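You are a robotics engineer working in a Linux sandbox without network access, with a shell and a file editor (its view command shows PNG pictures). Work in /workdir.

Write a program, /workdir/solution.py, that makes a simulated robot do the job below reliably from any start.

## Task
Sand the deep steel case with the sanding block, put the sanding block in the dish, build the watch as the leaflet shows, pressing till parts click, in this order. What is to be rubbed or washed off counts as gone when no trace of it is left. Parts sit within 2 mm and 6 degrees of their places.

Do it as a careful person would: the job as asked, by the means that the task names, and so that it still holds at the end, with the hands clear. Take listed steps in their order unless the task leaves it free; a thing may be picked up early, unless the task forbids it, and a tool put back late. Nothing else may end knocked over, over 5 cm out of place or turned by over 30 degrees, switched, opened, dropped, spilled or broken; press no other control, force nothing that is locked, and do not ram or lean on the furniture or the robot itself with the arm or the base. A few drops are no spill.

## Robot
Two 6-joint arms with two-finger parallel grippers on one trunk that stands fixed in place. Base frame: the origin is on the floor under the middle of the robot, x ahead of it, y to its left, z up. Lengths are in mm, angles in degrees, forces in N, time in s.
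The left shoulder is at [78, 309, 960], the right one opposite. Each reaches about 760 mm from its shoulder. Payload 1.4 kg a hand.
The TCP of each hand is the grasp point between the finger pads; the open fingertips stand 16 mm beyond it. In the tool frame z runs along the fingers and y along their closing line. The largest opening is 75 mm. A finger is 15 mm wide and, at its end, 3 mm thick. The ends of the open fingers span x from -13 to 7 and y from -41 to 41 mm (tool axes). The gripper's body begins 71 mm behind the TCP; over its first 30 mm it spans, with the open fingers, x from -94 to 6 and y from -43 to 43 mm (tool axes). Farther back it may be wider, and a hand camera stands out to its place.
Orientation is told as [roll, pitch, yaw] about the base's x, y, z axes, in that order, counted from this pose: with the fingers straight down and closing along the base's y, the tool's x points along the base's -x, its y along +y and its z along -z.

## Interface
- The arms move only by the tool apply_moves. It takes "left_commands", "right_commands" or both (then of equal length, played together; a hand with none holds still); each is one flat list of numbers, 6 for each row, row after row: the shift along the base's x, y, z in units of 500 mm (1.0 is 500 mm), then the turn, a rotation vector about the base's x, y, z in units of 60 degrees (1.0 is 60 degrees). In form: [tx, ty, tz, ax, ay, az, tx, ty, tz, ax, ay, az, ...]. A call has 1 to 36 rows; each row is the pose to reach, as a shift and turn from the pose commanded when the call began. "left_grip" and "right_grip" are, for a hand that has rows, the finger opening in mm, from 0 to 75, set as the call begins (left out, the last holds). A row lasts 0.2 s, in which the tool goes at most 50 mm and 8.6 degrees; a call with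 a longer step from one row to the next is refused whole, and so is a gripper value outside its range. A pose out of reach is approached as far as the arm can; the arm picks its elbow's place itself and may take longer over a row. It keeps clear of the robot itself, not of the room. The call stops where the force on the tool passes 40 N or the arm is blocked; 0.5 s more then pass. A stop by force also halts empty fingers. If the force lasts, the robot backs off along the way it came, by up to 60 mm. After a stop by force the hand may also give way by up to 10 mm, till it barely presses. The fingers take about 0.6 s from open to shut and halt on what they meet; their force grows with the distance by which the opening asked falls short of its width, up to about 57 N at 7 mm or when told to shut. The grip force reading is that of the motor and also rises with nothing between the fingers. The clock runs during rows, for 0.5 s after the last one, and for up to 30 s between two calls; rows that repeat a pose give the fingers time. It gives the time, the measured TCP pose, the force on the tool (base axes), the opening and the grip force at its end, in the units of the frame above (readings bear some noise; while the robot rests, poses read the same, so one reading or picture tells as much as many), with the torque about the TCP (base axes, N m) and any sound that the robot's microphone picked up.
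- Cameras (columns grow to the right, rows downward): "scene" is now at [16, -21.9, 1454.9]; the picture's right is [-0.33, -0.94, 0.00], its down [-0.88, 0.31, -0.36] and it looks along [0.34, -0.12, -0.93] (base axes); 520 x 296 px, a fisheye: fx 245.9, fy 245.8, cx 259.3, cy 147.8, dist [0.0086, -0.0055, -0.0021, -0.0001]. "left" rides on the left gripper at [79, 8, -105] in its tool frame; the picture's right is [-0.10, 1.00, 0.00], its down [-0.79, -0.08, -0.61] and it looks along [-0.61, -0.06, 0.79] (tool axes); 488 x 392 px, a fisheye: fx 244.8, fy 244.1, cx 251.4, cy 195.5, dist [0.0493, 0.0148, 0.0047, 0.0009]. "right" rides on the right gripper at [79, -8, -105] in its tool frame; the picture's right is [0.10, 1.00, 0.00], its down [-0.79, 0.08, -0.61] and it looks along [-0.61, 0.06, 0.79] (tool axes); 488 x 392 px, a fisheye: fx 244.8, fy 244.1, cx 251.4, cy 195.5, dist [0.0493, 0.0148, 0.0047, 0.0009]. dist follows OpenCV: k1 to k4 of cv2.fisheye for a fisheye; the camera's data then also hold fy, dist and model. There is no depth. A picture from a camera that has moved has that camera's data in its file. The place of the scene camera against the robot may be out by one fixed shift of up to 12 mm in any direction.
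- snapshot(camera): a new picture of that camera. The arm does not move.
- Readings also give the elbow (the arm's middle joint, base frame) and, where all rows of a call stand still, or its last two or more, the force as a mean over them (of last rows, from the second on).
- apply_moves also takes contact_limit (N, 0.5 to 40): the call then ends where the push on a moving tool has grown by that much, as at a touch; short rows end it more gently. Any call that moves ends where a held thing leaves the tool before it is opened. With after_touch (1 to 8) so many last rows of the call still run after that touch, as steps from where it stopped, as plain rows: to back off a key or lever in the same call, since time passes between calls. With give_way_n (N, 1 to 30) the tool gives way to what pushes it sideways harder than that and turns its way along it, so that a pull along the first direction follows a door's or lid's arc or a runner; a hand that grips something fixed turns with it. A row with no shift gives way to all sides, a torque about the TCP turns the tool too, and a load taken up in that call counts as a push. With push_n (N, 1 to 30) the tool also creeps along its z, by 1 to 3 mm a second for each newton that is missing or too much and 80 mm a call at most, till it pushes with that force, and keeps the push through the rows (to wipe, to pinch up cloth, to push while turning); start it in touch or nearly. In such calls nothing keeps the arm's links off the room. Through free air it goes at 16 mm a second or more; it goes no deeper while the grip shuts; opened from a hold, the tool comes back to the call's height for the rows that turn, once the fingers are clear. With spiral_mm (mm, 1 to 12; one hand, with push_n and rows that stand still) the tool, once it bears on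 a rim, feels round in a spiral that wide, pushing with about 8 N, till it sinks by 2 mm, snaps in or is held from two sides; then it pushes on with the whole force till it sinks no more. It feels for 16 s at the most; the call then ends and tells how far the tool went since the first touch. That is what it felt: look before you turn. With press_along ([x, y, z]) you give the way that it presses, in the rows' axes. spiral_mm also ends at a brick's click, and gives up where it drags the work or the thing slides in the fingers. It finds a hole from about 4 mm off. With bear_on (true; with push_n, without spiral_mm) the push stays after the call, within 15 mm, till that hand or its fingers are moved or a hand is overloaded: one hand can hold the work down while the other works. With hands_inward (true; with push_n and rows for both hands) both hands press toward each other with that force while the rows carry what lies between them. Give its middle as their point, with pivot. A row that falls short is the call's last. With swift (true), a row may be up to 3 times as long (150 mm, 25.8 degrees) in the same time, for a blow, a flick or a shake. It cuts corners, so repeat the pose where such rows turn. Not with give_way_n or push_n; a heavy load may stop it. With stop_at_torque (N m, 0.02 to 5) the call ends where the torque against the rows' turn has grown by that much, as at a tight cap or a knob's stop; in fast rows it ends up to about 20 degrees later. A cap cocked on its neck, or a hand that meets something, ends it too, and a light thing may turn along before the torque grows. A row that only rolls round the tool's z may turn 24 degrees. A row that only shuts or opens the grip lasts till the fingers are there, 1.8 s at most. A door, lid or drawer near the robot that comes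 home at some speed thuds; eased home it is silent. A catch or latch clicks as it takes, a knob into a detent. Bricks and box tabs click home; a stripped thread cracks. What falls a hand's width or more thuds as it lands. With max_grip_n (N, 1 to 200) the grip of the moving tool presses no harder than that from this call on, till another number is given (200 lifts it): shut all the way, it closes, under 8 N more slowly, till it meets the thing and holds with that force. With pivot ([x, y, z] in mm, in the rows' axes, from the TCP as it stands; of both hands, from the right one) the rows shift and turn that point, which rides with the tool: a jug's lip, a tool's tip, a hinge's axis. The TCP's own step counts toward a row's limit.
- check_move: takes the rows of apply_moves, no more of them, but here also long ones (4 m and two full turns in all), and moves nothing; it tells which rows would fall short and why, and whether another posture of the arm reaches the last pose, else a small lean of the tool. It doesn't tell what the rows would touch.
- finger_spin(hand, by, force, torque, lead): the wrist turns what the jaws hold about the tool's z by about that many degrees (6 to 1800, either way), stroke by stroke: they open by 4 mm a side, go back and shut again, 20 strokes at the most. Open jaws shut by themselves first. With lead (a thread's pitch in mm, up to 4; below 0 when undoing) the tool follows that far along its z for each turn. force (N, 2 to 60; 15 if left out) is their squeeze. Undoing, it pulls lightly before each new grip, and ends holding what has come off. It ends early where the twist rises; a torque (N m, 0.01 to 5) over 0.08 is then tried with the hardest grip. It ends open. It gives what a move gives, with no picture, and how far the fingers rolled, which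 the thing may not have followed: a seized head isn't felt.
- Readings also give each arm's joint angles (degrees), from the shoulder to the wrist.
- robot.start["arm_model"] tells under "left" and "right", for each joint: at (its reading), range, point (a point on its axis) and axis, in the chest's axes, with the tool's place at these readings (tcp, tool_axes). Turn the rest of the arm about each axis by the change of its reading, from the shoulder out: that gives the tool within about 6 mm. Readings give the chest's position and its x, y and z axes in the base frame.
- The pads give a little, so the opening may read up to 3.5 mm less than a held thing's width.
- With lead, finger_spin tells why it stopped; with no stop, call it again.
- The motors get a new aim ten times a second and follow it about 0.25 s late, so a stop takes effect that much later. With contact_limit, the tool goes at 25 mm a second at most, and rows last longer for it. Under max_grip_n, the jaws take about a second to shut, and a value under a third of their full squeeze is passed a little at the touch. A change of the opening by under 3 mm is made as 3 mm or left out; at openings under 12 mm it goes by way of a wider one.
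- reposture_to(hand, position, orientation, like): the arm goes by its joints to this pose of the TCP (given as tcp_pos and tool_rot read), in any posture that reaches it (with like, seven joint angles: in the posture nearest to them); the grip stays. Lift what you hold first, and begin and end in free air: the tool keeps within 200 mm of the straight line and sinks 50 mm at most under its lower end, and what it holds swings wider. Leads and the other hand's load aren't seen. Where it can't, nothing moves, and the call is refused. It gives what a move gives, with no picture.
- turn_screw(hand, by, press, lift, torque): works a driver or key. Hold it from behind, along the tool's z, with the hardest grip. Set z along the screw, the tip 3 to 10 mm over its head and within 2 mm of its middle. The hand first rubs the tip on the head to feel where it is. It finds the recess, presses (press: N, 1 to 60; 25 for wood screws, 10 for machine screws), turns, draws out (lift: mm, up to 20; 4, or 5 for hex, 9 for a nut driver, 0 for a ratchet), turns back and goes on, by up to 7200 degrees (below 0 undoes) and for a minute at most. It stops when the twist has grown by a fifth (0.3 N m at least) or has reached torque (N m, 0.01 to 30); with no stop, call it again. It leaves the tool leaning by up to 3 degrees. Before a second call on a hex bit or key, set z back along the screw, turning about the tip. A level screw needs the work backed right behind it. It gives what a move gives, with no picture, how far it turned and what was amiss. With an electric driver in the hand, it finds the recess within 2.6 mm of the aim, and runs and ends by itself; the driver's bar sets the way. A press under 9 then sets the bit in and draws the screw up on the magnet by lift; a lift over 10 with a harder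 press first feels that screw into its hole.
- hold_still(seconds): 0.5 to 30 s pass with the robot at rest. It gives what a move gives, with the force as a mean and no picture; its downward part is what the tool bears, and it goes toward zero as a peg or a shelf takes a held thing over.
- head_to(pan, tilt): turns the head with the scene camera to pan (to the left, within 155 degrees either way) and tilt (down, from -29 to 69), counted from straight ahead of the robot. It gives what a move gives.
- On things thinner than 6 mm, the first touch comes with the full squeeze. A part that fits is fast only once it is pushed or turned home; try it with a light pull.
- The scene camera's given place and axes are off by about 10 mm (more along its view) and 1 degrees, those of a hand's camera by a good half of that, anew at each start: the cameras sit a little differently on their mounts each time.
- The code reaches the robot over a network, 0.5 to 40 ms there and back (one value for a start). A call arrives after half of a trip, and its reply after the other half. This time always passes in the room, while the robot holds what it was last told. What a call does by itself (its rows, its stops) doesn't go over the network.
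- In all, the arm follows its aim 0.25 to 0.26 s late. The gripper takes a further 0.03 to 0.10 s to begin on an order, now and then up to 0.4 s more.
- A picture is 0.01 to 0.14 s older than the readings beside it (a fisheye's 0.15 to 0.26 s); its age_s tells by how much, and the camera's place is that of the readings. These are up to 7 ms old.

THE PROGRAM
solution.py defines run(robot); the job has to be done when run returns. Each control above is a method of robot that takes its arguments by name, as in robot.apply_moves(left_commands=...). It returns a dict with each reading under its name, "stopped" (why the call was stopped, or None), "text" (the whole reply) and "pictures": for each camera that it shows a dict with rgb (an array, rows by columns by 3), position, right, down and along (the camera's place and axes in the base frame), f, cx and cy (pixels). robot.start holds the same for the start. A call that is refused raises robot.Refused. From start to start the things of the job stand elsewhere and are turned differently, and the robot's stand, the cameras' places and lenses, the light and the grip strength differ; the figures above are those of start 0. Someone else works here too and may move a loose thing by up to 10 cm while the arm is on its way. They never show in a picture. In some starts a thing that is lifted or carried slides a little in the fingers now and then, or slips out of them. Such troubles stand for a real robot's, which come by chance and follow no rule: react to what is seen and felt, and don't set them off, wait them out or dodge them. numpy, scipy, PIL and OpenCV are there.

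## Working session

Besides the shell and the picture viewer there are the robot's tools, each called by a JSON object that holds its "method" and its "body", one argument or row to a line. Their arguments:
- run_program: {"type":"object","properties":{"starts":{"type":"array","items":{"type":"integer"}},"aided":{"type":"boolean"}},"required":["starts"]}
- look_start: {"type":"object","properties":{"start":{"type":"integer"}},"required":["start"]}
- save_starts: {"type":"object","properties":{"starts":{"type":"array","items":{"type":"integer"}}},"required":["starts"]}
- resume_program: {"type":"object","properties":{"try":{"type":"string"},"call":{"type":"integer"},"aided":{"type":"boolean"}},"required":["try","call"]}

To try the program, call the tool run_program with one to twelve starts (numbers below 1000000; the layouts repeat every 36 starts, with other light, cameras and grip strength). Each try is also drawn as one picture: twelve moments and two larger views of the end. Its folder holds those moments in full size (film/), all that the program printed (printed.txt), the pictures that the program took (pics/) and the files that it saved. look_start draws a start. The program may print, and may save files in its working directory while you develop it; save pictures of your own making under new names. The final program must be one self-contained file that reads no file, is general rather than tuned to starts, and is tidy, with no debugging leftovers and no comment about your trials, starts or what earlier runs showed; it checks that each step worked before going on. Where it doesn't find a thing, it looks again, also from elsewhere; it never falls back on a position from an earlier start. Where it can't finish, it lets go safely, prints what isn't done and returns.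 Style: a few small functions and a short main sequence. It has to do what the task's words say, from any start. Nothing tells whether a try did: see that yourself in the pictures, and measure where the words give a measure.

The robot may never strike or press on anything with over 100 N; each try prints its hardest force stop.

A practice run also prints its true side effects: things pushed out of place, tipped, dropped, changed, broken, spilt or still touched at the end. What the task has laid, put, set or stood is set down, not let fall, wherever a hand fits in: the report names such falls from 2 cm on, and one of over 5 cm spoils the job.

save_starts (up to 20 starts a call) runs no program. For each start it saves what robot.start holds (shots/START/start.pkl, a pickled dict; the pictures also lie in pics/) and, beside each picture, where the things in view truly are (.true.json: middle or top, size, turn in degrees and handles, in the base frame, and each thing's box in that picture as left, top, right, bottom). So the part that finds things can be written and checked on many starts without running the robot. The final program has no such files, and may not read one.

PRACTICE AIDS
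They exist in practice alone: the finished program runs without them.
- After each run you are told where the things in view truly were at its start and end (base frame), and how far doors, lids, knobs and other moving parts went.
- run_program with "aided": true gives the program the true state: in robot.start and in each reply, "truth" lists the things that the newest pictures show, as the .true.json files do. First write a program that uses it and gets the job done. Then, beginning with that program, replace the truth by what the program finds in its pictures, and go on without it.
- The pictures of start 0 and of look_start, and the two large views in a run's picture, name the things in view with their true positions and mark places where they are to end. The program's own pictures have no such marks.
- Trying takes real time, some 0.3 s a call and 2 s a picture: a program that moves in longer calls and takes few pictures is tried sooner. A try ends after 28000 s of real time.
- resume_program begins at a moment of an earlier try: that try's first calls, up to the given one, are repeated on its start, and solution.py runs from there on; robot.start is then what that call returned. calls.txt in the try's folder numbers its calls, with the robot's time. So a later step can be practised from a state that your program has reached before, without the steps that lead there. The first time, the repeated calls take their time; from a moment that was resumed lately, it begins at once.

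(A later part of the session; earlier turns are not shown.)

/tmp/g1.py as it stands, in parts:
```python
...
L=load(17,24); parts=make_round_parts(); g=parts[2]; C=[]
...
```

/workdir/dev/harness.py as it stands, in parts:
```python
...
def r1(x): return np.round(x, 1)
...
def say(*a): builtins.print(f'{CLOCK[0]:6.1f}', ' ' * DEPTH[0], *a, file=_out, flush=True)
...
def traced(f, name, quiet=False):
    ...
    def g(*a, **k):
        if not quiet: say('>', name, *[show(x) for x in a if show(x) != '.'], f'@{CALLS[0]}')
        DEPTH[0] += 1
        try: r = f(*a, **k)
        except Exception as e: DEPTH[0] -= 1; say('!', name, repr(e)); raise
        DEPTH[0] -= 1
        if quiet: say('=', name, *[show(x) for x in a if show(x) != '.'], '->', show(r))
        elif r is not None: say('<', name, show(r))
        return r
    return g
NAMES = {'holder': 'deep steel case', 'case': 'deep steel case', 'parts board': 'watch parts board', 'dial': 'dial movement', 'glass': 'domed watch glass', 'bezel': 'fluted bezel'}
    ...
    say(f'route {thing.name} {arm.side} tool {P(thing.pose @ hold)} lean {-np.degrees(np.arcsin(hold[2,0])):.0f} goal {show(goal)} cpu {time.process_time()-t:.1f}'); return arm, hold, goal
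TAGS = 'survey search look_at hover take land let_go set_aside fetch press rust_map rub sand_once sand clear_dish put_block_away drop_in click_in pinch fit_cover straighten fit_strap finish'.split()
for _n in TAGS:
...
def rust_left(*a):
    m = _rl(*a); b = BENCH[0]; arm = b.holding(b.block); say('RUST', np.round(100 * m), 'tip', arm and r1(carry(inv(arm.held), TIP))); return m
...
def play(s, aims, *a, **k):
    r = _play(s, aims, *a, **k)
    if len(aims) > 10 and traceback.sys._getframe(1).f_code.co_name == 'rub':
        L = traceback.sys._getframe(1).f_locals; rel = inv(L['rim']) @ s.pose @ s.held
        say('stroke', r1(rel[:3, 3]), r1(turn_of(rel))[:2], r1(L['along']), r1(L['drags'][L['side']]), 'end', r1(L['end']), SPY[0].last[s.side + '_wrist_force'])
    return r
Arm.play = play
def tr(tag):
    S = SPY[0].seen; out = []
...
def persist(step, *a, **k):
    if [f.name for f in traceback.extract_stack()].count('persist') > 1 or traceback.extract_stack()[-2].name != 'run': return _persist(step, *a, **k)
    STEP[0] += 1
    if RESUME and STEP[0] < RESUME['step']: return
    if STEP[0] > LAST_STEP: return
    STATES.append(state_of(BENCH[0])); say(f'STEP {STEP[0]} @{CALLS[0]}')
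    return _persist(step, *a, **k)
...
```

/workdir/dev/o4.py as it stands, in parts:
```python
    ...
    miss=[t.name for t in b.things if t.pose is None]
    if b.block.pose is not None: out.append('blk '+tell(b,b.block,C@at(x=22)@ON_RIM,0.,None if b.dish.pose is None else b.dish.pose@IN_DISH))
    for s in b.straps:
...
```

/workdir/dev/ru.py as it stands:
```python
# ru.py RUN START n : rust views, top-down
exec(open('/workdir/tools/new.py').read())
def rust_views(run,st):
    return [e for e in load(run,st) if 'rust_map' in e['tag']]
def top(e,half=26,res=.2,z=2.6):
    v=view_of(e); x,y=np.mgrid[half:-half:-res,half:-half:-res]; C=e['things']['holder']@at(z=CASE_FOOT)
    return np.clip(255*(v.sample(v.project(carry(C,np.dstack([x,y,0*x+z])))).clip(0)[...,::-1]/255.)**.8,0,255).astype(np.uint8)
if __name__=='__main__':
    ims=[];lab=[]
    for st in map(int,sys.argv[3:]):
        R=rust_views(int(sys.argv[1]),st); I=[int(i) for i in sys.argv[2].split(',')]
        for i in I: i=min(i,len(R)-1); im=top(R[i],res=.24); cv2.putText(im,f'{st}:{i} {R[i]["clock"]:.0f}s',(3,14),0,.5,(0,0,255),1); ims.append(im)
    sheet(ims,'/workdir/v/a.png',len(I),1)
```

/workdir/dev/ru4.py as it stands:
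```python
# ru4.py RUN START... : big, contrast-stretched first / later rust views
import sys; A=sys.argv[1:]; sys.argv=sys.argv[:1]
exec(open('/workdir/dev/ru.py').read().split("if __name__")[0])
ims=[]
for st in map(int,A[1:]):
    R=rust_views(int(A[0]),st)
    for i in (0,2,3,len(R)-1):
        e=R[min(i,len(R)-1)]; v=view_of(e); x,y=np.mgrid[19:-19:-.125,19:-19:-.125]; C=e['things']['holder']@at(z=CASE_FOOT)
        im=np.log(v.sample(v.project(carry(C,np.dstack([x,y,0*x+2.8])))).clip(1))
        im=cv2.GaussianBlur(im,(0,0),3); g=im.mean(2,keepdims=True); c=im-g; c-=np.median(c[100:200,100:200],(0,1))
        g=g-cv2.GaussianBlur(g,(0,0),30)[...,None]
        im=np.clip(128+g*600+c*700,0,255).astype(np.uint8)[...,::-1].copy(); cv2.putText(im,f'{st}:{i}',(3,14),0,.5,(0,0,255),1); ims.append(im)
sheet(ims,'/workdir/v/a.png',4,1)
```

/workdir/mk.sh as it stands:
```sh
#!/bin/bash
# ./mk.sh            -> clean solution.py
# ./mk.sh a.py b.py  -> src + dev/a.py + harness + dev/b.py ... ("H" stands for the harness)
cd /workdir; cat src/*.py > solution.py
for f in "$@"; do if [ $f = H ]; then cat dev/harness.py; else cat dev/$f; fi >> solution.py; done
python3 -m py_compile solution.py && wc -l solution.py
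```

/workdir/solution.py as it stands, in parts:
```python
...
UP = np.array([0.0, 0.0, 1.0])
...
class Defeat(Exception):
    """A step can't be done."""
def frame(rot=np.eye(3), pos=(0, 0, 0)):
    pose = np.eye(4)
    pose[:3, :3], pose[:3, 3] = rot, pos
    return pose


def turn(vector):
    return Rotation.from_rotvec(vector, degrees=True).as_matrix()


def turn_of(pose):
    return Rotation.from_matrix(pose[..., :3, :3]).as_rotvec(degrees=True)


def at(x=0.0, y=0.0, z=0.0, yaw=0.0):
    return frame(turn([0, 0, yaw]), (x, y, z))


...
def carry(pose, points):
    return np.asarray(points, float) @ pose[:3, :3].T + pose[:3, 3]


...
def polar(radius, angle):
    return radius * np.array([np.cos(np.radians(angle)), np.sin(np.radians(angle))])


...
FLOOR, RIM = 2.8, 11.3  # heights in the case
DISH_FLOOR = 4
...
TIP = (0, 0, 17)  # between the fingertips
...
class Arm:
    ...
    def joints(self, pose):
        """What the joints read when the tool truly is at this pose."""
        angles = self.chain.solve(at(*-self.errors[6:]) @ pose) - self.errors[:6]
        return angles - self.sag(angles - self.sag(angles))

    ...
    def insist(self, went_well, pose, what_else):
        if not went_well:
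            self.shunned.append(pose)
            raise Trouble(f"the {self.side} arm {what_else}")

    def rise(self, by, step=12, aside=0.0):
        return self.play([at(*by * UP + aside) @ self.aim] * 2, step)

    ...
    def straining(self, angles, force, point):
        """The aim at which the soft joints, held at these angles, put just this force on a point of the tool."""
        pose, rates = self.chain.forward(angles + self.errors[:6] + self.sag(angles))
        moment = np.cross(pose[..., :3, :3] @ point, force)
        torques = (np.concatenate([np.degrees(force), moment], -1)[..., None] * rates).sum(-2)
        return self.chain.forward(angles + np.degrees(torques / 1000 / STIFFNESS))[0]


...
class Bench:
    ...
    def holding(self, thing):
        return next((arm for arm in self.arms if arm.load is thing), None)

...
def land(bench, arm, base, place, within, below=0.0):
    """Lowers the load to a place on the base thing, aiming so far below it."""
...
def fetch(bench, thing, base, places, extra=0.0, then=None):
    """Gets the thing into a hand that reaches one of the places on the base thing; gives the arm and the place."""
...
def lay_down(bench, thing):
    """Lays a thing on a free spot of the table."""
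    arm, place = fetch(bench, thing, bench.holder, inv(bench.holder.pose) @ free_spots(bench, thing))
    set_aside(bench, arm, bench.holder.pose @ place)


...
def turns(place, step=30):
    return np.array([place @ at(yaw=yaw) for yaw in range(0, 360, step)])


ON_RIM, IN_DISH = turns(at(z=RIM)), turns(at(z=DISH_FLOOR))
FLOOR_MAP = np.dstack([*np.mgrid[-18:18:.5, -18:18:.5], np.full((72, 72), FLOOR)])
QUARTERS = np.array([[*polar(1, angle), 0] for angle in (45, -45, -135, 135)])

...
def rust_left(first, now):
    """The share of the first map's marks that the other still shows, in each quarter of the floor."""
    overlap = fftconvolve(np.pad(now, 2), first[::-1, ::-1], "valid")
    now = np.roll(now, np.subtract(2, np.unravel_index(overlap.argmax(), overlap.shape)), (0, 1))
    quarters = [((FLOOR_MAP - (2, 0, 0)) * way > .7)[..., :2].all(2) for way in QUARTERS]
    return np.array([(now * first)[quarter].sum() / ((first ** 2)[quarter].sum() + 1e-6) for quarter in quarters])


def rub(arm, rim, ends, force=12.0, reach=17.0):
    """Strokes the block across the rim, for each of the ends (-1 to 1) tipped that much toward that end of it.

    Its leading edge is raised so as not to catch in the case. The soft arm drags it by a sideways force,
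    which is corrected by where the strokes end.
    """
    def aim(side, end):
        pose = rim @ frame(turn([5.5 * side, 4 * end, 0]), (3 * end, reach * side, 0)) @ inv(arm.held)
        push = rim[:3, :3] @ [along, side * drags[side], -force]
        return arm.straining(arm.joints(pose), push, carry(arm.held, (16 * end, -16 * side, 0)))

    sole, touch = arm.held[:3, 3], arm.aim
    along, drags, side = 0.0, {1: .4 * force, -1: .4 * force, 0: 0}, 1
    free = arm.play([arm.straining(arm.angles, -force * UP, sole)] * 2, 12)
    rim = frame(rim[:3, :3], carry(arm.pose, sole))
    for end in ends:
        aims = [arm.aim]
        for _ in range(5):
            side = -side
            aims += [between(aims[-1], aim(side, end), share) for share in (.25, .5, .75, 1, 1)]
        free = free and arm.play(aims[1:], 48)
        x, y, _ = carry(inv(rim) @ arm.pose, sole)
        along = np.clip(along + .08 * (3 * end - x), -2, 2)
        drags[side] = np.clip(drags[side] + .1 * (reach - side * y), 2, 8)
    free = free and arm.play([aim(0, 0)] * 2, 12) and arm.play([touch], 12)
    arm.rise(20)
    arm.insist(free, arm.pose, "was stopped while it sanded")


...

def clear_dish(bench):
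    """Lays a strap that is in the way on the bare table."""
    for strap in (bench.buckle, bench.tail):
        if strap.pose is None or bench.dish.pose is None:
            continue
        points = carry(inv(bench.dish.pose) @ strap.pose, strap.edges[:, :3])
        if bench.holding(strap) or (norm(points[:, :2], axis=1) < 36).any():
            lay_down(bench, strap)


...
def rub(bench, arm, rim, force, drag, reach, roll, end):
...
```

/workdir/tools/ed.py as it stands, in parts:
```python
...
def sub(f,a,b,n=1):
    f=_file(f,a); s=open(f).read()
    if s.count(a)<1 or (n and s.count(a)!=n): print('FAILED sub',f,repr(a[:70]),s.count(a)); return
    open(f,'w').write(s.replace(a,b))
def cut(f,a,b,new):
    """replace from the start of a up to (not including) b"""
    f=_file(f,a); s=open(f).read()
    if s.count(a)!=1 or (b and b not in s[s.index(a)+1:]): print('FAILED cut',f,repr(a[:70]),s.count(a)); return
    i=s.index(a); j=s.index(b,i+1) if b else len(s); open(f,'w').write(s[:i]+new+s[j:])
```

```bash
cd /workdir
python3 - <<'E'
exec(open('tools/ed.py').read())
sub('80',"QUARTERS = np.array([[*polar(1, angle), 0] for angle in (45, -45, -135, 135)])","QUARTERS = np.array([45, -45, -135, 135])")
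sub('80',"quarters = [((FLOOR_MAP - (2, 0, 0)) * way > .7)[..., :2].all(2) for way in QUARTERS]","quarters = [((FLOOR_MAP[..., :2] - (2, 0)) * polar(1, angle) > .7).all(2) for angle in QUARTERS]")
cut('80','def rub(','def clear_dish','''def rub(arm, spot, strokes=20, force=8.0, reach=12.0):
    """Strokes the block along its length about the spot where it lies.

    The soft arm drags it by a sideways force, which is corrected by where each stroke ends.
    """
    def aim(side):
        push = spot[:3, :3] @ [side * drags[side], across, -force]
        pose = spot @ at(reach * side) @ inv(arm.held)
        return arm.straining(arm.joints(pose), push, carry(arm.held, (-reach * side, 0, 0)))

    sole, drags, across = arm.held[:3, 3], {1: .35 * force, -1: .35 * force}, 0.0
    on_rim = arm.play([arm.straining(arm.angles, -force * UP, sole)] * 2, 12)
    spot = frame(spot[:3, :3], carry(arm.pose, sole))
    for side in [1, -1] * (strokes // 2):
        if on_rim:
            free = arm.play([aim(side)] * 2, 35)
            x, y, _ = carry(inv(spot) @ arm.pose, sole)
            on_rim = free and abs(x) < 2 * reach and abs(y) < reach
            drags[side] = np.clip(drags[side] + .06 * (reach - side * x), 1, .7 * force)
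            across -= .04 * y
    arm.play([arm.read] * 2, 20)
    arm.rise(20)
    arm.insist(on_rim, arm.pose, "lost its way on the rim")


def fetch_block(bench):
    """Gets the block into a hand that has reach to spare at the case."""
    arm = bench.holding(bench.block)
    if arm and carry(inv(arm.held), TIP)[2] < 3:  # it has slid so far that the fingers would touch the case
        lay_down(bench, bench.block)
    fetch(bench, bench.block, bench.case, turns(at(30, 0, RIM)), then=bench.dish.pose @ IN_DISH)


def sand_quarter(bench, angle):
    """The block is tipped so that the flat of its sole bears on the rim in this quarter; its edges would catch."""
    fetch_block(bench)
    places = turns(at(yaw=angle) @ at(20.3, 0, RIM) @ frame(turn([0, 5, 0])) @ at(-4))
    arm, place = fetch(bench, bench.block, bench.case, at(x=10) @ places, (places[:, :2, 0] @ polar(1, angle)) ** 2)
    place = at(x=-10) @ place
    land(bench, arm, bench.case, place, (2.5, 2.5, 4), 1.5)
    rub(arm, bench.case.pose @ place)


def sand(bench):
    """Sands each quarter till it has shown next to no rust three times; the last traces are too faint for the camera."""
    persist(fetch_block, bench)
    first, clean = persist(rust_map, bench), np.zeros(len(QUARTERS))
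    for _ in range(12):
        for angle in QUARTERS[clean < 3]:
            persist(sand_quarter, bench, angle)
        left = rust_left(first, persist(rust_map, bench))
        clean += left < .17
        if clean.min() >= 3:
            return
    if left.max() > .35:
        raise Defeat("the rust does not come off")


''')
sub('80',"ON_RIM, IN_DISH = turns(at(z=RIM)), turns(at(z=DISH_FLOOR))","IN_DISH = turns(at(z=DISH_FLOOR))")
p='dev/harness.py'; s=open(p).read()
a=s.index("    if len(aims) > 10 and traceback"); b=s.index("    return r\nArm.play = play")
s=s[:a]+'''    L = traceback.sys._getframe(1).f_locals
    if traceback.sys._getframe(1).f_code.co_name == 'rub' and 'side' in L and aims[0] is not L.get('_') and a[0] != 20:
        rel = inv(L['spot']) @ s.pose @ s.held
        say('stroke', r1(rel[:3, 3]), r1(turn_of(rel))[:2], r1(L['across']), r1(L['drags'][L['side']]), 'end', L['side'], SPY[0].last[s.side + '_wrist_force'])
'''+s[b:]
s=s.replace("rub sand_once sand","rub sand_quarter sand")
open(p,'w').write(s)
E
cat > dev/x7.py <<'E'

def sand(bench):
    persist(fetch_block, bench)
    first = persist(rust_map, bench)
    for k in range(2):
        for angle in QUARTERS:
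            persist(sand_quarter, bench, angle)
            rust_left(first, persist(rust_map, bench))
E
sed -i "s/grep 'RUST/grep '> sand_q\\\\|RUST/" st; cat tools/ed.py
./mk.sh x7.py H; echo 'LAST_STEP=3; CLOCK_LIMIT=800' >> solution.py; sed -i 's/C@at(x=22)@ON_RIM/C@turns(at(30,0,RIM))/' dev/o4.py; python3 dev/o4.py all | cut -c1-45
```

```text
import glob as _g
def _file(f,a):
    if '/' in f: return f
    F=[p for p in sorted(_g.glob('/workdir/src/*.py')) if a in open(p).read()]
    G=[p for p in F if p.split('/')[-1].startswith(f)]
    return (G or F or ['/dev/null'])[0]
def sub(f,a,b,n=1):
    f=_file(f,a); s=open(f).read()
    if s.count(a)<1 or (n and s.count(a)!=n): print('FAILED sub',f,repr(a[:70]),s.count(a)); return
    open(f,'w').write(s.replace(a,b))
def cut(f,a,b,new):
    """replace from the start of a up to (not including) b"""
    f=_file(f,a); s=open(f).read()
    if s.count(a)!=1 or (b and b not in s[s.index(a)+1:]): print('FAILED cut',f,repr(a[:70]),s.count(a)); return
    i=s.index(a); j=s.index(b,i+1) if b else len(s); open(f,'w').write(s[:i]+new+s[j:])
1732 solution.py
0 [ 570 -100] blk r l25 x4 c2 e89/46 | buck t
1 [ 420 -100] blk NONE | buck t0/0 r l8 x33 c
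2 [520   0] blk l l25 x-4 c2 e81/43 | buck t0
3 [570  50] blk l l30 x-4 c3 e94/38 | buck t8
4 [ 520 -100] blk r l14 x-4 c0 e128/41 | buck
5 [420 -50] blk r l8 x-3 c0 e98/74 | buck t0/
6 [420 100] blk l l20 x-4 c1 e111/91 | buck t
7 [ 520 -100] blk r l14 x4 c0 e106/45 | buck 
8 [470 -50] blk r l8 x-3 c0 e111/44 | buck t0
9 [470  50] blk r l20 x-4 c1 e33/40 | buck t3
10 [470 -50] blk r l8 x3 c0 e100/44 | buck t0
11 [520 -50] blk r l25 x-4 c2 e61/58 | buck t
12 [470   0] blk r l14 x4 c0 e112/40 | buck t
13 [470 -50] blk r l8 x3 c0 e113/44 | buck t0
14 [470   0] blk r l14 x-4 c0 e97/40 | buck t
15 [470  50] blk r l20 x4 c1 e117/40 | buck t
16 [470 -50] blk r l25 x4 c2 e37/80 | buck t0
17 [570   0] blk l l35 x-4 c5 e92/38 | buck t
18 [470 -50] blk r l8 x-3 c0 e115/44 | buck t
19 [570 -50] blk r l30 x4 c3 e114/45 | buck t
20 [470  50] blk r l20 x4 c1 e106/40 | buck t
21 [470   0] blk r l14 x-4 c0 e87/40 | buck t
22 [570  50] blk l l30 x-4 c3 e83/38 | buck t
23 [470   0] blk r l14 x-4 c0 e101/40 | buck 
24 [470 100] blk l l8 x3 c0 e116/59 | buck t0
25 [520   0] blk r l25 x-4 c2 e85/43 | buck t
26 [470  50] blk r l20 x4 c1 e96/40 | buck t0
27 [570  50] blk l l30 x-4 c3 e83/38 | buck t
28 [520 -50] blk r l20 x-4 c1 e99/47 | buck t
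29 [470  50] blk r l20 x4 c1 e77/40 | buck t0
30 [520 -50] blk l l30 x-4 c3 e87/39 | buck t
31 [420 100] blk l l14 x4 c0 e136/89 | buck t
32 [ 420 -100] blk r l2 x-1 c0 e120/83 | buck
33 [420  50] blk r l2 x-1 c0 e105/42 | buck t
34 [470 -50] blk r l8 x-3 c0 e91/44 | buck t0
35 [520 100] blk l l14 x-4 c0 e84/43 | buck t
```

{"method": "run_program", "body": {
  "starts": [182,226,249],
  "aided": true
}}

```text
start 182: the program ran to its end; ended at 619 s after 376 calls; force stops 0; side effects: ww block is still touched; picture: runs/039_start182/film.png
truly, at the start (base frame, mm): sanding block middle [527.0, 132.0, 751.0], turned -154.0 degrees; deep steel case middle [522.0, 0.0, 768.0], turned -90.0 degrees; dish top [530.0, -225.0, 744.0], turned -90.0 degrees; movement ring middle [427.0, 187.0, 759.0], turned -83.0 degrees; dial movement middle [435.0, 118.0, 760.0], turned -153.0 degrees; domed watch glass middle [371.0, 181.0, 759.0], turned -83.0 degrees; fluted bezel middle [379.0, 111.0, 760.0], turned -83.0 degrees; buckle strap middle [348.0, -33.0, 742.0], turned 80.0 degrees; tail strap middle [428.0, -255.0, 759.0], turned -87.0 degrees; watch parts board middle [403.0, 149.0, 749.0], turned -83.0 degrees; strap rest middle [406.0, -257.0, 748.0], turned -87.0 degrees; dish middle [530.0, -225.0, 747.0], turned -90.0 degrees
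truly, at the end (base frame, mm): sanding block middle [517.0, -25.0, 848.0], turned 60.0 degrees; deep steel case middle [522.0, 1.0, 768.0], turned -98.0 degrees; dish top [530.0, -225.0, 744.0], turned -90.0 degrees; movement ring middle [427.0, 187.0, 759.0], turned -83.0 degrees; dial movement middle [435.0, 118.0, 760.0], turned -153.0 degrees; domed watch glass middle [371.0, 181.0, 759.0], turned -83.0 degrees; fluted bezel middle [379.0, 111.0, 760.0], turned -83.0 degrees; buckle strap middle [348.0, -33.0, 742.0], turned 80.0 degrees; tail strap middle [428.0, -255.0, 759.0], turned -87.0 degrees; watch leaflet middle [710.0, -68.0, 873.0], turned -95.0 degrees; dish middle [530.0, -225.0, 747.0], turned -90.0 degrees; watch parts board middle [403.0, 149.0, 749.0], turned -83.0 degrees; strap rest middle [406.0, -257.0, 748.0], turned -87.0 degrees; red tin middle [440.0, -445.0, 752.0], turned -80.0 degrees; strap carton middle [560.0, -450.0, 749.0], turned -6.0 degrees
truly, parts that move: parcel box left front ear turns from 90 (shut) to 0 (open) degrees: -0 at the start, -0 to -0 on the way, -0 at the end; parcel box left side turns from 90 (shut) to 0 (open) degrees: 0 at the start, 0 to 0 on the way, 0 at the end; parcel box inner wall turns from 90 (shut) to 0 (open) degrees: 0 at the start, 0 to 0 on the way, 0 at the end; parcel box wall top turns from 90 (shut) to 0 (open) degrees: -0 at the start, -0 to -0 on the way, -0 at the end; parcel box front wall turns from 90 (shut) to 0 (open) degrees: -0 at the start, -0 to -0 on the way, -0 at the end; parcel box left back ear turns from 90 (shut) to 0 (open) degrees: 0 at the start, 0 to 0 on the way, 0 at the end

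start 226: the program ran to its end; ended at 646 s after 381 calls; force stops 0; side effects: ww block is still touched; picture: runs/039_start226/film.png
truly, at the start (base frame, mm): sanding block middle [356.0, -46.0, 751.0], turned -24.0 degrees; deep steel case middle [472.0, -50.0, 768.0], turned -90.0 degrees; dish top [480.0, -275.0, 744.0], turned -90.0 degrees; movement ring middle [391.0, 200.0, 759.0], turned -58.0 degrees; dial movement middle [428.0, 140.0, 760.0], turned -128.0 degrees; domed watch glass middle [343.0, 170.0, 759.0], turned -58.0 degrees; fluted bezel middle [380.0, 111.0, 760.0], turned -58.0 degrees; buckle strap middle [330.0, -105.0, 750.0], turned 5.0 degrees; tail strap middle [391.0, -152.0, 759.0], turned -82.0 degrees; strap rest middle [369.0, -156.0, 748.0], turned -82.0 degrees; watch parts board middle [386.0, 155.0, 749.0], turned -58.0 degrees; dish middle [480.0, -275.0, 747.0], turned -90.0 degrees; red tin middle [390.0, -495.0, 752.0], turned -80.0 degrees; watch leaflet middle [718.0, -167.0, 873.0], turned -95.0 degrees
truly, at the end (base frame, mm): sanding block middle [449.0, -38.0, 819.0], turned 104.0 degrees; deep steel case middle [473.0, -50.0, 768.0], turned -96.0 degrees; dish top [480.0, -275.0, 744.0], turned -90.0 degrees; movement ring middle [391.0, 200.0, 759.0], turned -58.0 degrees; dial movement middle [428.0, 140.0, 760.0], turned -128.0 degrees; domed watch glass middle [343.0, 170.0, 759.0], turned -58.0 degrees; fluted bezel middle [380.0, 111.0, 760.0], turned -58.0 degrees; buckle strap middle [330.0, -105.0, 750.0], turned 5.0 degrees; tail strap middle [391.0, -152.0, 759.0], turned -82.0 degrees; strap rest middle [369.0, -156.0, 748.0], turned -82.0 degrees; watch parts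 board middle [386.0, 155.0, 749.0], turned -58.0 degrees; dish middle [480.0, -275.0, 747.0], turned -90.0 degrees; watch leaflet middle [718.0, -167.0, 873.0], turned -95.0 degrees
truly, parts that move: parcel box left front ear turns from 90 (shut) to 0 (open) degrees: -0 at the start, -0 to -0 on the way, -0 at the end; parcel box left side turns from 90 (shut) to 0 (open) degrees: 0 at the start, 0 to 0 on the way, 0 at the end

start 249: the program ran to its end; ended at 664 s after 395 calls; force stops 0; side effects: ww block is still touched; picture: runs/039_start249/film.png
truly, at the start (base frame, mm): sanding block middle [287.0, -17.0, 751.0], turned 163.0 degrees; deep steel case middle [422.0, 50.0, 768.0], turned -90.0 degrees; dish top [430.0, -175.0, 744.0], turned -90.0 degrees; movement ring middle [357.0, 224.0, 759.0], turned -94.0 degrees; dial movement middle [352.0, 154.0, 760.0], turned -164.0 degrees; domed watch glass middle [302.0, 228.0, 759.0], turned -94.0 degrees; fluted bezel middle [297.0, 158.0, 760.0], turned -94.0 degrees; buckle strap middle [381.0, -145.0, 749.0], turned 90.0 degrees; tail strap middle [312.0, -162.0, 759.0], turned -95.0 degrees; strap rest middle [290.0, -162.0, 748.0], turned -95.0 degrees; dish middle [430.0, -175.0, 747.0], turned -90.0 degrees; watch parts board middle [327.0, 191.0, 749.0], turned -94.0 degrees; watch leaflet middle [620.0, -96.0, 873.0], turned -96.0 degrees; red tin middle [340.0, -395.0, 752.0], turned -80.0 degrees; strap carton middle [460.0, -400.0, 749.0], turned -6.0 degrees
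truly, at the end (base frame, mm): sanding block middle [421.0, 35.0, 819.0], turned 90.0 degrees; deep steel case middle [423.0, 50.0, 768.0], turned -94.0 degrees; dish top [430.0, -175.0, 744.0], turned -90.0 degrees; movement ring middle [357.0, 224.0, 759.0], turned -94.0 degrees; dial movement middle [352.0, 154.0, 760.0], turned -164.0 degrees; domed watch glass middle [302.0, 228.0, 759.0], turned -94.0 degrees; fluted bezel middle [297.0, 158.0, 760.0], turned -94.0 degrees; buckle strap middle [381.0, -145.0, 749.0], turned 90.0 degrees; tail strap middle [312.0, -162.0, 759.0], turned -95.0 degrees; watch parts board middle [327.0, 191.0, 749.0], turned -94.0 degrees; red tin middle [340.0, -395.0, 752.0], turned -80.0 degrees; parcel box left front ear middle [318.0, -492.0, 741.0], turned to -0.0 degrees (shut 90.0, open 0.0); dish middle [430.0, -175.0, 747.0], turned -90.0 degrees; watch leaflet middle [620.0, -96.0, 873.0], turned -96.0 degrees; strap rest middle [290.0, -162.0, 748.0], turned -95.0 degrees; parcel box left side middle [411.0, -492.0, 741.0], turned to 0.0 degrees (shut 90.0, open 0.0)
truly, parts that move: parcel box left front ear turns from 90 (shut) to 0 (open) degrees: -0 at the start, -0 to -0 on the way, -0 at the end; parcel box left side turns from 90 (shut) to 0 (open) degrees: 0 at the start, 0 to 0 on the way, 0 at the end; parcel box inner wall turns from 90 (shut) to 0 (open) degrees: 0 at the start, 0 to 0 on the way, 0 at the end; parcel box wall top turns from 90 (shut) to 0 (open) degrees: -0 at the start, -0 to -0 on the way, -0 at the end; parcel box front wall turns from 90 (shut) to 0 (open) degrees: -0 at the start, -0 to -0 on the way, -0 at the end; parcel box left back ear turns from 90 (shut) to 0 (open) degrees: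 0 at the start, 0 to 0 on the way, 0 at the end
```

```bash
cd /workdir && V=1 ./st 39 182 226 249 | sed 's/^[0-9.]* > sand_quarter/Q/' | cut -c1-420
```

```text
== 182
Q @50
13,1(2.8) -14,1(2.8) 11,2(2.7) -12,0(2.7) 11,2(2.8) -16,-0(2.7) 13,2(2.8) -11,-0(2.4) 11,1(2.8) -13,-1(2.5) 11,-0(2.8) -15,-2(2.4) 11,0(2.9) -12,-3(2.3) 12,1(2.9) -10,-2(2.3) 11,2(2.9) -11,-1(2.4) 13,1(3.0) -12,-1(2.5) 214.3 RUST [33 68 74 89] tip [3.3 0.2 10.8]
Q @91
15,-1(2.8) -10,1(2.8) 11,-0(2.6) -11,1(2.9) 10,-1(2.7) -13,-0(3.0) 15,-0(2.8) -11,1(2.9) 11,1(2.6) -13,3(2.9) 10,-0(2.7) -13,-0(2.9) 12,0(2.8) -11,2(2.8) 11,0(2.8) -12,2(2.9) 13,-1(2.9) -12,0(2.9) 11,-1(2.8) -13,1(2.9) 327.2 RUST [13 3 24 53] tip [-3.5 0.1 10.9]
Q @162
9,-2(2.8) -8,1(2.8) 13,-0(3.0) -8,1(3.0) 10,-0(2.9) -12,1(3.2) 12,0(3.1) -11,2(3.2) 16,0(3.0) -12,2(3.3) 14,0(2.8) -11,1(3.3) 10,-0(2.7) -13,1(3.3) 11,-2(2.8) -10,-0(3.3) 9,-1(2.8) -10,0(3.4) 15,-1(3.0) -14,1(3.5) 382.1 RUST [15 6 2 48] tip [-3.7 0.2 10.9]
Q @199
12,-0(2.8) -10,0(2.8) 12,-1(2.8) -11,-1(2.9) 12,-1(2.7) -10,1(3.0) 11,1(2.7) -12,0(3.1) 12,0(2.8) -10,0(3.1) 12,0(2.8) -13,-1(3.2) 10,-0(2.8) -14,-0(3.1) 12,0(3.0) -14,-0(3.0) 12,1(2.9) -14,-1(2.9) 11,-0(3.0) -12,1(2.8) 425.0 RUST [19 12 12 29] tip [-3.7 0.3 10.8]
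Q @234
12,-1(2.8) -10,0(2.8) 10,-0(2.8) -11,-0(2.9) 11,-0(3.0) -10,0(3.0) 12,0(3.1) -11,0(3.1) 12,0(3.1) -14,1(3.2) 12,-0(3.1) -13,1(3.1) 11,-0(3.1) -13,0(3.0) 12,-0(3.2) -12,1(2.9) 13,-1(3.2) -10,2(2.9) 11,0(3.1) -13,1(3.0) 474.5 RUST [8 11 3 19] tip [-3.8 0.2 10.8]
Q @269
14,-0(2.8) -9,3(2.8) 14,1(2.7) -11,1(3.0) 13,-0(2.6) -13,1(3.0) 11,0(2.5) -11,2(2.9) 10,-0(2.6) -13,-0(3.0) 12,-1(2.7) -10,2(2.9) 12,-2(2.7) -11,0(3.1) 13,-1(2.7) -14,0(3.1) 11,-1(2.6) -14,3(3.0) 12,0(2.7) -10,3(2.9) 522.5 RUST [6 2 5 15] tip [-3.7 0.2 10.7]
Q @304
12,-0(2.8) -12,3(2.8) 10,1(2.8) -7,2(2.8) 12,1(2.9) -11,3(3.1) 10,0(2.9) -10,2(3.2) 11,-0(3.0) -11,2(3.3) 12,-0(3.1) -10,2(3.3) 13,-1(3.1) -21,1(3.4) 16,-2(3.1) -12,-0(2.9) 13,-2(2.8) -5,-1(2.9) 11,-2(2.8) -10,-0(3.3) 577.4 RUST [8 3 0 12] tip [-4 0.1 10.6]
Q @341
13,-1(2.8) -10,0(2.8) 10,-0(2.7) -10,-0(2.9) 15,-1(2.9) -12,-2(3.0) 12,-1(2.7) -11,-0(3.0) 12,0(2.7) -11,0(3.0) 13,-1(2.7) -11,-1(3.1) 12,-1(2.6) -11,1(3.1) 10,0(2.6) -11,0(3.2) 10,1(2.7) -15,-1(3.3) 13,-1(2.8) -14,0(3.1) 619.2 RUST [7 0 4 13] tip [-4.1 0.1 10.5]
== 226
Q @58
9,0(2.8) -9,0(2.8) 11,0(3.0) -11,0(3.0) 12,-0(3.0) -12,-1(3.0) 11,-1(3.0) -15,-2(3.0) 10,0(3.1) -10,-1(2.9) 13,-0(3.2) -11,-2(3.0) 12,0(3.2) -13,-1(3.0) 12,1(3.2) -13,1(2.9) 11,2(3.2) -10,1(2.9) 10,1(3.3) -12,-1(3.0) 277.2 RUST [34 81 89 78] tip [-2.8 0.2 9.7]
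Q @132
12,0(2.8) -10,1(2.8) 13,0(2.8) -9,0(2.9) 12,0(2.7) -14,0(3.1) 12,-1(2.7) -13,-1(3.0) 14,-1(2.7) -10,-0(3.0) 13,1(2.6) -11,-0(3.1) 11,1(2.5) -13,1(3.1) 13,0(2.6) -12,0(3.1) 12,0(2.6) -12,-0(3.1) 12,-1(2.6) -12,-1(3.1) 326.7 RUST [34 62 92 82] tip [-2.9 0.2 9.7]
Q @167
8,-1(2.8) -11,0(2.8) 11,2(3.0) -10,2(2.9) 11,0(3.1) -9,2(3.0) 12,2(3.1) -12,1(3.1) 13,1(3.1) -14,2(3.1) 13,1(3.0) -10,1(3.0) 10,-0(3.0) -13,-0(3.1) 9,-3(3.1) -14,-1(3.1) 6,-0(3.2) -9,-0(2.9) 14,-0(3.6) -12,0(3.1) 385.3 RUST [38 61 16 71] tip [-2.9 0.2 9.7]
Q @204
14,1(2.8) -10,-2(2.8) 11,-1(2.7) -12,-2(2.9) 13,-2(2.7) -11,-2(3.0) 14,-1(2.7) -10,-1(3.0) 12,-0(2.6) -11,-0(3.2) 12,0(2.6) -14,2(3.2) 10,2(2.5) -11,1(3.1) 14,0(2.6) -10,-2(3.1) 12,-1(2.5) -11,-2(3.3) 13,-2(2.5) -12,0(3.3) 435.4 RUST [17 30 14 28] tip [-2.8 0.2 9.8]
Q @239
13,1(2.8) -9,-1(2.8) 12,0(2.7) -9,-1(3.0) 14,-0(2.8) -13,-0(3.2) 12,-0(2.6) -15,-0(3.1) 12,0(2.6) -14,-1(2.9) 10,1(2.6) -9,-1(2.8) 12,-1(2.7) -13,-1(3.0) 13,-1(2.7) -6,0(3.0) 13,1(2.7) -12,1(3.3) 12,1(2.6) -14,1(3.3) 487.9 RUST [14 39 11 26] tip [-2.9 0.2 9.7]
Q @274
12,0(2.8) -11,0(2.8) 12,1(2.8) -11,-0(2.9) 14,-0(2.8) -9,-1(2.9) 11,0(2.7) -13,-1(3.1) 15,-0(2.8) -11,0(3.1) 11,0(2.6) -12,0(3.1) 11,0(2.7) -12,0(3.2) 15,-1(2.8) -13,-1(3.2) 14,-2(2.6) -11,-0(3.1) 13,-0(2.5) -13,0(3.2) 537.6 RUST [18 36 10 34] tip [-2.8 0.2 9.7]
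Q @309
10,-1(2.8) -11,1(2.8) 12,0(2.9) -10,1(2.9) 11,0(2.9) -7,2(3.0) 13,1(3.0) -13,2(3.3) 12,2(2.9) -12,2(3.2) 13,1(2.9) -12,1(3.2) 13,-0(2.8) -12,-0(3.2) 12,-0(2.8) -12,0(3.1) 12,-0(2.8) -11,0(3.2) 13,-2(2.8) -15,-1(3.2) 596.2 RUST [19 38 7 32] tip [-2.9 0.2 9.6]
Q @346
15,-1(2.8) -9,-2(2.8) 12,-1(2.6) -11,-3(3.0) 10,-2(2.6) -10,-2(3.0) 13,-1(2.7) -13,-1(3.2) 13,-1(2.6) -13,-0(3.1) 12,0(2.6) -12,1(3.0) 14,0(2.6) -11,1(3.0) 12,0(2.5) -14,0(3.1) 13,-0(2.5) -11,1(3.0) 13,2(2.4) -9,0(3.1) 645.9 RUST [10 23 9 16] tip [-2.8 0.3 9.7]
== 249
Q @54
13,-0(2.8) -10,0(2.8) 12,-1(2.8) -12,-0(2.9) 13,-1(2.8) -10,-0(2.9) 12,-1(2.7) -12,-1(3.0) 13,-1(2.7) -12,0(3.1) 12,-1(2.7) -12,-0(3.0) 11,-0(2.7) -12,1(3.1) 11,-0(2.7) -11,1(3.1) 11,-0(2.8) -13,0(3.2) 11,-0(2.8) -12,0(3.1) 285.5 RUST [3 64 116 87] tip [-2.7 0.1 9.3]
Q @130
10,-1(2.8) -12,-0(2.8) 10,1(2.9) -12,2(2.8) 10,1(3.0) -12,1(2.8) 12,1(3.1) -12,1(2.8) 12,-0(3.1) -11,0(2.8) 11,-0(3.2) -13,0(2.9) 12,-0(3.2) -11,1(2.8) 11,-0(3.2) -12,1(2.9) 12,-0(3.3) -13,0(2.9) 13,-1(3.3) -14,0(2.9) 346.6 RUST [3 42 83 72] tip [-2.5 0.1 9.4]
Q @173
13,-0(2.8) -10,1(2.8) 12,1(2.7) -11,2(2.9) 12,1(2.7) -12,2(3.0) 13,0(2.7) -11,1(3.0) 13,0(2.7) -11,1(3.0) 10,0(2.6) -12,0(3.1) 12,-1(2.7) -13,-0(3.1) 12,-1(2.7) -12,-0(3.0) 12,-0(2.7) -13,1(3.0) 13,0(2.7) -11,0(2.9) 394.9 RUST [4 16 13 62] tip [-2.5 0 9.4]
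Q @208
15,0(2.8) -12,-0(2.8) 12,-0(2.6) -10,-1(2.8) 14,-1(2.6) -12,-1(2.9) 10,-1(2.5) -12,-0(2.9) 9,-0(2.6) -12,-0(2.9) 13,-0(2.7) -12,0(2.9) 10,0(2.7) -13,0(2.9) 13,-0(2.8) -11,-0(2.8) 12,-0(2.7) -11,0(2.9) 13,-0(2.7) -12,-1(2.9) 452.4 RUST [4 46 15 32] tip [-2.6 0.1 9.3]
Q @245
15,1(2.8) -11,0(2.8) 13,-0(2.6) -10,0(2.9) 13,0(2.6) -12,0(3.0) 10,-1(2.6) -11,0(3.0) 11,-1(2.6) -11,-0(3.1) 11,-0(2.7) -13,-0(3.1) 12,-0(2.7) -10,0(3.0) 11,-0(2.7) -12,1(3.1) 14,0(2.8) -12,1(3.1) 12,-1(2.6) -12,-0(3.1) 504.7 RUST [2 34 11 37] tip [-2.6 0.1 9.3]
Q @286
9,-1(2.8) -12,1(2.8) 12,0(3.0) -13,1(2.8) 10,1(3.0) -12,2(2.7) 12,-0(3.1) -11,0(2.7) 12,-0(3.1) -11,0(2.7) 10,-1(3.1) -11,0(2.8) 10,0(3.2) -12,1(2.9) 12,-1(3.3) -11,-0(2.9) 13,-2(3.3) -13,0(2.9) 13,-0(3.2) -13,1(2.9) 559.5 RUST [3 25 10 32] tip [-2.6 0.1 9.3]
Q @323
12,-0(2.8) -9,1(2.8) 12,1(2.8) -11,2(3.0) 13,1(2.8) -11,2(3.0) 13,0(2.8) -9,0(3.1) 12,-0(2.7) -12,0(3.3) 12,0(2.7) -12,-1(3.3) 14,-0(2.7) -12,0(3.2) 11,-1(2.6) -13,0(3.2) 10,-1(2.7) -13,-0(3.2) 12,-1(2.8) -12,-0(3.1) 607.0 RUST [2 26 3 23] tip [-2.7 0 9.3]
Q @358
9,0(2.8) -13,-1(2.8) 13,-0(3.0) -11,-1(2.7) 12,-0(2.9) -13,-0(2.8) 11,1(2.9) -12,0(2.8) 13,-0(3.0) -14,-1(2.8) 10,-0(2.9) -11,-1(2.7) 12,-0(3.0) -12,-0(2.8) 15,-0(3.0) -12,-1(2.7) 8,0(2.8) -12,0(2.7) 12,0(3.1) -10,0(2.7) 664.0 RUST [3 8 7 11] tip [-2.7 0 9.3]
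```

```bash
cd /workdir && for s in 182 226 249; do echo == $s; grep 'route\|> sand_q\|set_aside\|PRINT\|TEXT' runs/039_start$s/log.txt | cut -c1-170 | head -28; done; python3 dev/ru4.py 39 182 226 249
```

```text
== 182
  82.2    route sanding block left tool (5.0 133.2 26.1 y26.4 t19.8) lean 20 goal 11 cpu 0.5
 134.6    route sanding block left tool (5.0 131.5 26.0 y26.2 t19.8) lean 20 goal 11 cpu 0.1
 146.5   route sanding block left tool (3.2 133.3 38.6 y26.4 t19.5) lean 21 goal 11 cpu 0.0
 157.9   > sand_quarter @50
 157.9    route sanding block left tool (-15.8 -5.0 114.3 y-74.6 t19.8) lean 21 goal 11 cpu 0.0
 157.9    route sanding block left tool (-15.8 -5.0 114.3 y-74.6 t19.8) lean 21 goal 10 cpu 0.0
 214.3   > sand_quarter @91
 214.3    route sanding block left tool (-16.0 -7.2 116.2 y-74.7 t20.2) lean 21 goal 11 cpu 0.0
 214.3    route sanding block left tool (-16.0 -7.2 116.2 y-74.7 t20.2) lean 21 goal (-98.3 11.3 0.0 y-120.0 t0.0) cpu 0.3
 214.3    > set_aside left (-98.3 11.3 0.0 y-120.0 t0.0) @91
 233.6     route sanding block right tool (-100.0 6.6 25.8 y59.9 t25.0) lean 25 goal 8 cpu 0.1
 258.1     route sanding block right tool (-98.1 6.4 26.8 y59.6 t25.0) lean 25 goal 8 cpu 0.1
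 270.4    route sanding block right tool (-98.8 5.6 40.9 y59.5 t24.7) lean 26 goal 8 cpu 0.0
 327.2   > sand_quarter @162
 327.2    route sanding block right tool (-2.3 -28.1 120.6 y59.9 t24.6) lean 27 goal 8 cpu 0.0
 327.2    route sanding block right tool (-2.3 -28.1 120.6 y59.9 t24.6) lean 27 goal 9 cpu 0.0
 382.1   > sand_quarter @199
 382.1    route sanding block right tool (-2.9 -28.6 123.0 y59.9 t24.6) lean 28 goal 8 cpu 0.0
 382.1    route sanding block right tool (-2.9 -28.6 123.0 y59.9 t24.6) lean 28 goal 4 cpu 0.0
 425.0   > sand_quarter @234
 425.0    route sanding block right tool (-44.3 7.5 112.7 y89.4 t19.9) lean 28 goal 8 cpu 0.0
 425.0    route sanding block right tool (-44.3 7.5 112.7 y89.4 t19.9) lean 28 goal 6 cpu 0.0
 474.5   > sand_quarter @269
 474.5    route sanding block right tool (-2.0 -30.2 121.2 y59.8 t24.5) lean 28 goal 8 cpu 0.0
 474.5    route sanding block right tool (-2.0 -30.2 121.2 y59.8 t24.5) lean 28 goal 8 cpu 0.0
 522.5   > sand_quarter @304
 522.5    route sanding block right tool (-2.3 -29.4 120.6 y59.9 t24.4) lean 29 goal 8 cpu 0.0
 522.5    route sanding block right tool (-2.3 -29.4 120.6 y59.9 t24.4) lean 29 goal 9 cpu 0.0
== 226
  87.7    route sanding block right tool (-111.9 3.6 25.8 y-24.3 t8.0) lean 8 goal 5 cpu 0.2
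 125.4    route sanding block right tool (-110.6 2.7 27.3 y-23.8 t7.6) lean 8 goal 5 cpu 0.1
 150.6   route sanding block right tool (-110.1 0.2 41.5 y-24.1 t7.1) lean 8 goal 5 cpu 0.0
 164.8   > sand_quarter @58
 164.8    route sanding block right tool (-24.7 16.2 92.5 y104.8 t8.4) lean 8 goal 9 cpu 0.0
 164.8    route sanding block right tool (-24.7 16.2 92.5 y104.8 t8.4) lean 8 goal (-131.7 38.5 0.0 y150.0 t0.0) cpu 0.3
 164.8    > set_aside right (-131.7 38.5 0.0 y150.0 t0.0) @58
 190.2     route sanding block right tool (-131.9 39.2 27.1 y-29.7 t13.7) lean 14 goal 5 cpu 0.1
 194.4     route sanding block right tool (-132.6 39.2 26.7 y-29.6 t13.1) lean 14 goal 5 cpu 0.1
 212.6    route sanding block right tool (-134.7 37.7 40.9 y-29.9 t13.2) lean 15 goal 5 cpu 0.0
 277.2   > sand_quarter @132
 277.2    route sanding block right tool (-22.2 14.9 92.5 y104.6 t8.0) lean 14 goal 5 cpu 0.0
 277.2    route sanding block right tool (-22.2 14.9 92.5 y104.6 t8.0) lean 14 goal 9 cpu 0.0
 326.7   > sand_quarter @167
 326.7    route sanding block right tool (-23.5 14.8 89.9 y104.6 t8.4) lean 14 goal 8 cpu 0.0
 326.7    route sanding block right tool (-23.5 14.8 89.9 y104.6 t8.4) lean 14 goal 9 cpu 0.0
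 385.3   > sand_quarter @204
 385.3    route sanding block right tool (-22.9 12.4 91.5 y104.3 t7.8) lean 14 goal 8 cpu 0.0
 385.3    route sanding block right tool (-22.9 12.4 91.5 y104.3 t7.8) lean 14 goal 3 cpu 0.0
 435.4   > sand_quarter @239
 435.4    route sanding block right tool (-21.2 13.8 93.0 y104.4 t7.8) lean 14 goal 5 cpu 0.0
 435.4    route sanding block right tool (-21.2 13.8 93.0 y104.4 t7.8) lean 14 goal 6 cpu 0.0
 487.9   > sand_quarter @274
 487.9    route sanding block right tool (-22.7 14.2 90.2 y104.5 t8.1) lean 14 goal 8 cpu 0.0
 487.9    route sanding block right tool (-22.7 14.2 90.2 y104.5 t8.1) lean 14 goal 9 cpu 0.0
 537.6   > sand_quarter @309
 537.6    route sanding block right tool (-22.8 14.9 90.6 y104.4 t8.3) lean 14 goal 8 cpu 0.0
 537.6    route sanding block right tool (-22.8 14.9 90.6 y104.4 t8.3) lean 14 goal 9 cpu 0.0
== 249
  90.6    route sanding block right tool (-125.9 -71.3 25.1 y-18.6 t1.7) lean 2 goal 11 cpu 0.1
 126.9    route sanding block right tool (-130.9 -68.0 26.2 y-17.3 t1.6) lean 2 goal 11 cpu 0.1
 145.9   route sanding block right tool (-130.0 -70.6 41.5 y-17.9 t1.4) lean 2 goal 11 cpu 0.0
 159.3   > sand_quarter @54
 159.3    route sanding block right tool (-27.8 25.8 101.8 y89.4 t14.0) lean 2 goal 11 cpu 0.0
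 159.3    route sanding block right tool (-27.8 25.8 101.8 y89.4 t14.0) lean 2 goal (-82.5 -111.8 0.0 y120.0 t0.0) cpu 0.3
 159.3    > set_aside right (-82.5 -111.8 0.0 y120.0 t0.0) @54
 185.6     route sanding block left tool (-81.4 -112.9 25.9 y-60.0 t8.0) lean 8 goal 3 cpu 0.1
 212.9     route sanding block left tool (-82.6 -113.5 26.2 y-60.0 t8.0) lean 8 goal 3 cpu 0.1
 230.4    route sanding block left tool (-84.1 -111.5 40.0 y-60.2 t7.4) lean 8 goal 3 cpu 0.0
 285.5   > sand_quarter @130
 285.5    route sanding block left tool (0.1 -20.1 90.9 y-89.5 t8.6) lean 8 goal 2 cpu 0.0
 285.5    route sanding block left tool (0.1 -20.1 90.9 y-89.5 t8.6) lean 8 goal 9 cpu 0.0
 346.6   > sand_quarter @173
 346.6    route sanding block left tool (1.3 -16.7 90.5 y-89.6 t8.1) lean 8 goal 8 cpu 0.0
 346.6    route sanding block left tool (1.3 -16.7 90.5 y-89.6 t8.1) lean 8 goal 9 cpu 0.0
 394.9   > sand_quarter @208
 394.9    route sanding block left tool (0.9 -17.6 91.3 y-90.0 t7.8) lean 8 goal 2 cpu 0.0
 394.9    route sanding block left tool (0.9 -17.6 91.3 y-90.0 t7.8) lean 8 goal 3 cpu 0.0
 452.4   > sand_quarter @245
 452.4    route sanding block left tool (-0.4 -15.0 93.0 y-89.2 t8.0) lean 8 goal 2 cpu 0.0
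 452.4    route sanding block left tool (-0.4 -15.0 93.0 y-89.2 t8.0) lean 8 goal 3 cpu 0.0
 504.7   > sand_quarter @286
 504.7    route sanding block left tool (-1.1 -19.2 90.5 y-89.8 t8.4) lean 8 goal 8 cpu 0.0
 504.7    route sanding block left tool (-1.1 -19.2 90.5 y-89.8 t8.4) lean 8 goal 9 cpu 0.0
 559.5   > sand_quarter @323
 559.5    route sanding block left tool (-0.3 -17.1 91.3 y-89.8 t8.1) lean 8 goal 8 cpu 0.0
 559.5    route sanding block left tool (-0.3 -17.1 91.3 y-89.8 t8.1) lean 8 goal 9 cpu 0.0
```

```bash
cd /workdir && cat dev/ru4.py dev/ru5.py; ls -t v | head -3
```

```text
# ru4.py RUN START... : big, contrast-stretched first / later rust views
import sys; A=sys.argv[1:]; sys.argv=sys.argv[:1]
exec(open('/workdir/dev/ru.py').read().split("if __name__")[0])
ims=[]
for st in map(int,A[1:]):
    R=rust_views(int(A[0]),st)
    for i in (0,2,3,len(R)-1):
        e=R[min(i,len(R)-1)]; v=view_of(e); x,y=np.mgrid[19:-19:-.125,19:-19:-.125]; C=e['things']['holder']@at(z=CASE_FOOT)
        im=np.log(v.sample(v.project(carry(C,np.dstack([x,y,0*x+2.8])))).clip(1))
        im=cv2.GaussianBlur(im,(0,0),3); g=im.mean(2,keepdims=True); c=im-g; c-=np.median(c[100:200,100:200],(0,1))
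        g=g-cv2.GaussianBlur(g,(0,0),30)[...,None]
        im=np.clip(128+g*600+c*700,0,255).astype(np.uint8)[...,::-1].copy(); cv2.putText(im,f'{st}:{i}',(3,14),0,.5,(0,0,255),1); ims.append(im)
sheet(ims,'/workdir/v/a.png',4,1)
# ru5.py RUN:START:i,j-k,... : stretched floor views in the case's frame (groups are averaged)
import sys; A=sys.argv[1:]; sys.argv=sys.argv[:1]
exec(open('/workdir/dev/ru.py').read().split("if __name__")[0])
def floor(e,half=19,res=.2):
    v=view_of(e); x,y=np.mgrid[half:-half:-res,half:-half:-res]; C=turned_to_lugs(v,THINGS['case'],e['things']['holder']@at(z=CASE_FOOT))
    return np.log(v.sample(v.project(carry(C,np.dstack([x,y,0*x+2.8])))).clip(1))
def stretch(im):
    n=len(im); im=cv2.GaussianBlur(im,(0,0),n/110); g=im.mean(2,keepdims=True); c=im-g; c-=np.median(c[n//3:-n//3,n//3:-n//3],(0,1))
    g=g-cv2.GaussianBlur(g,(0,0),n/10)[...,None]
    return np.clip(128+g*600+c*700,0,255).astype(np.uint8)[...,::-1].copy()
if __name__=='__main__' and A:
  ims=[]
  for a in A:
    run,st,groups=a.split(':'); R=rust_views(int(run),int(st)); groups=groups.split(',')
    for g in groups:
        i,j=(list(map(int,g.split('-')))*2)[:2]; i=min(i,len(R)-1)
        im=stretch(np.mean([floor(e) for e in R[i:j+1]],0)); cv2.putText(im,f'{st}:{g}',(3,14),0,.5,(0,0,255),1); ims.append(im)
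  sheet(ims,'/workdir/v/a.png',len(groups),1)
a.png
b.png
```

```bash
cd /workdir && python3 dev/ru5.py 39:182:0,1,2,3,4,5,6,8 39:226:0,1,2,3,4,5,6,8 39:249:0,1,2,3,4,5,6,8
```

```text
(no output)
```

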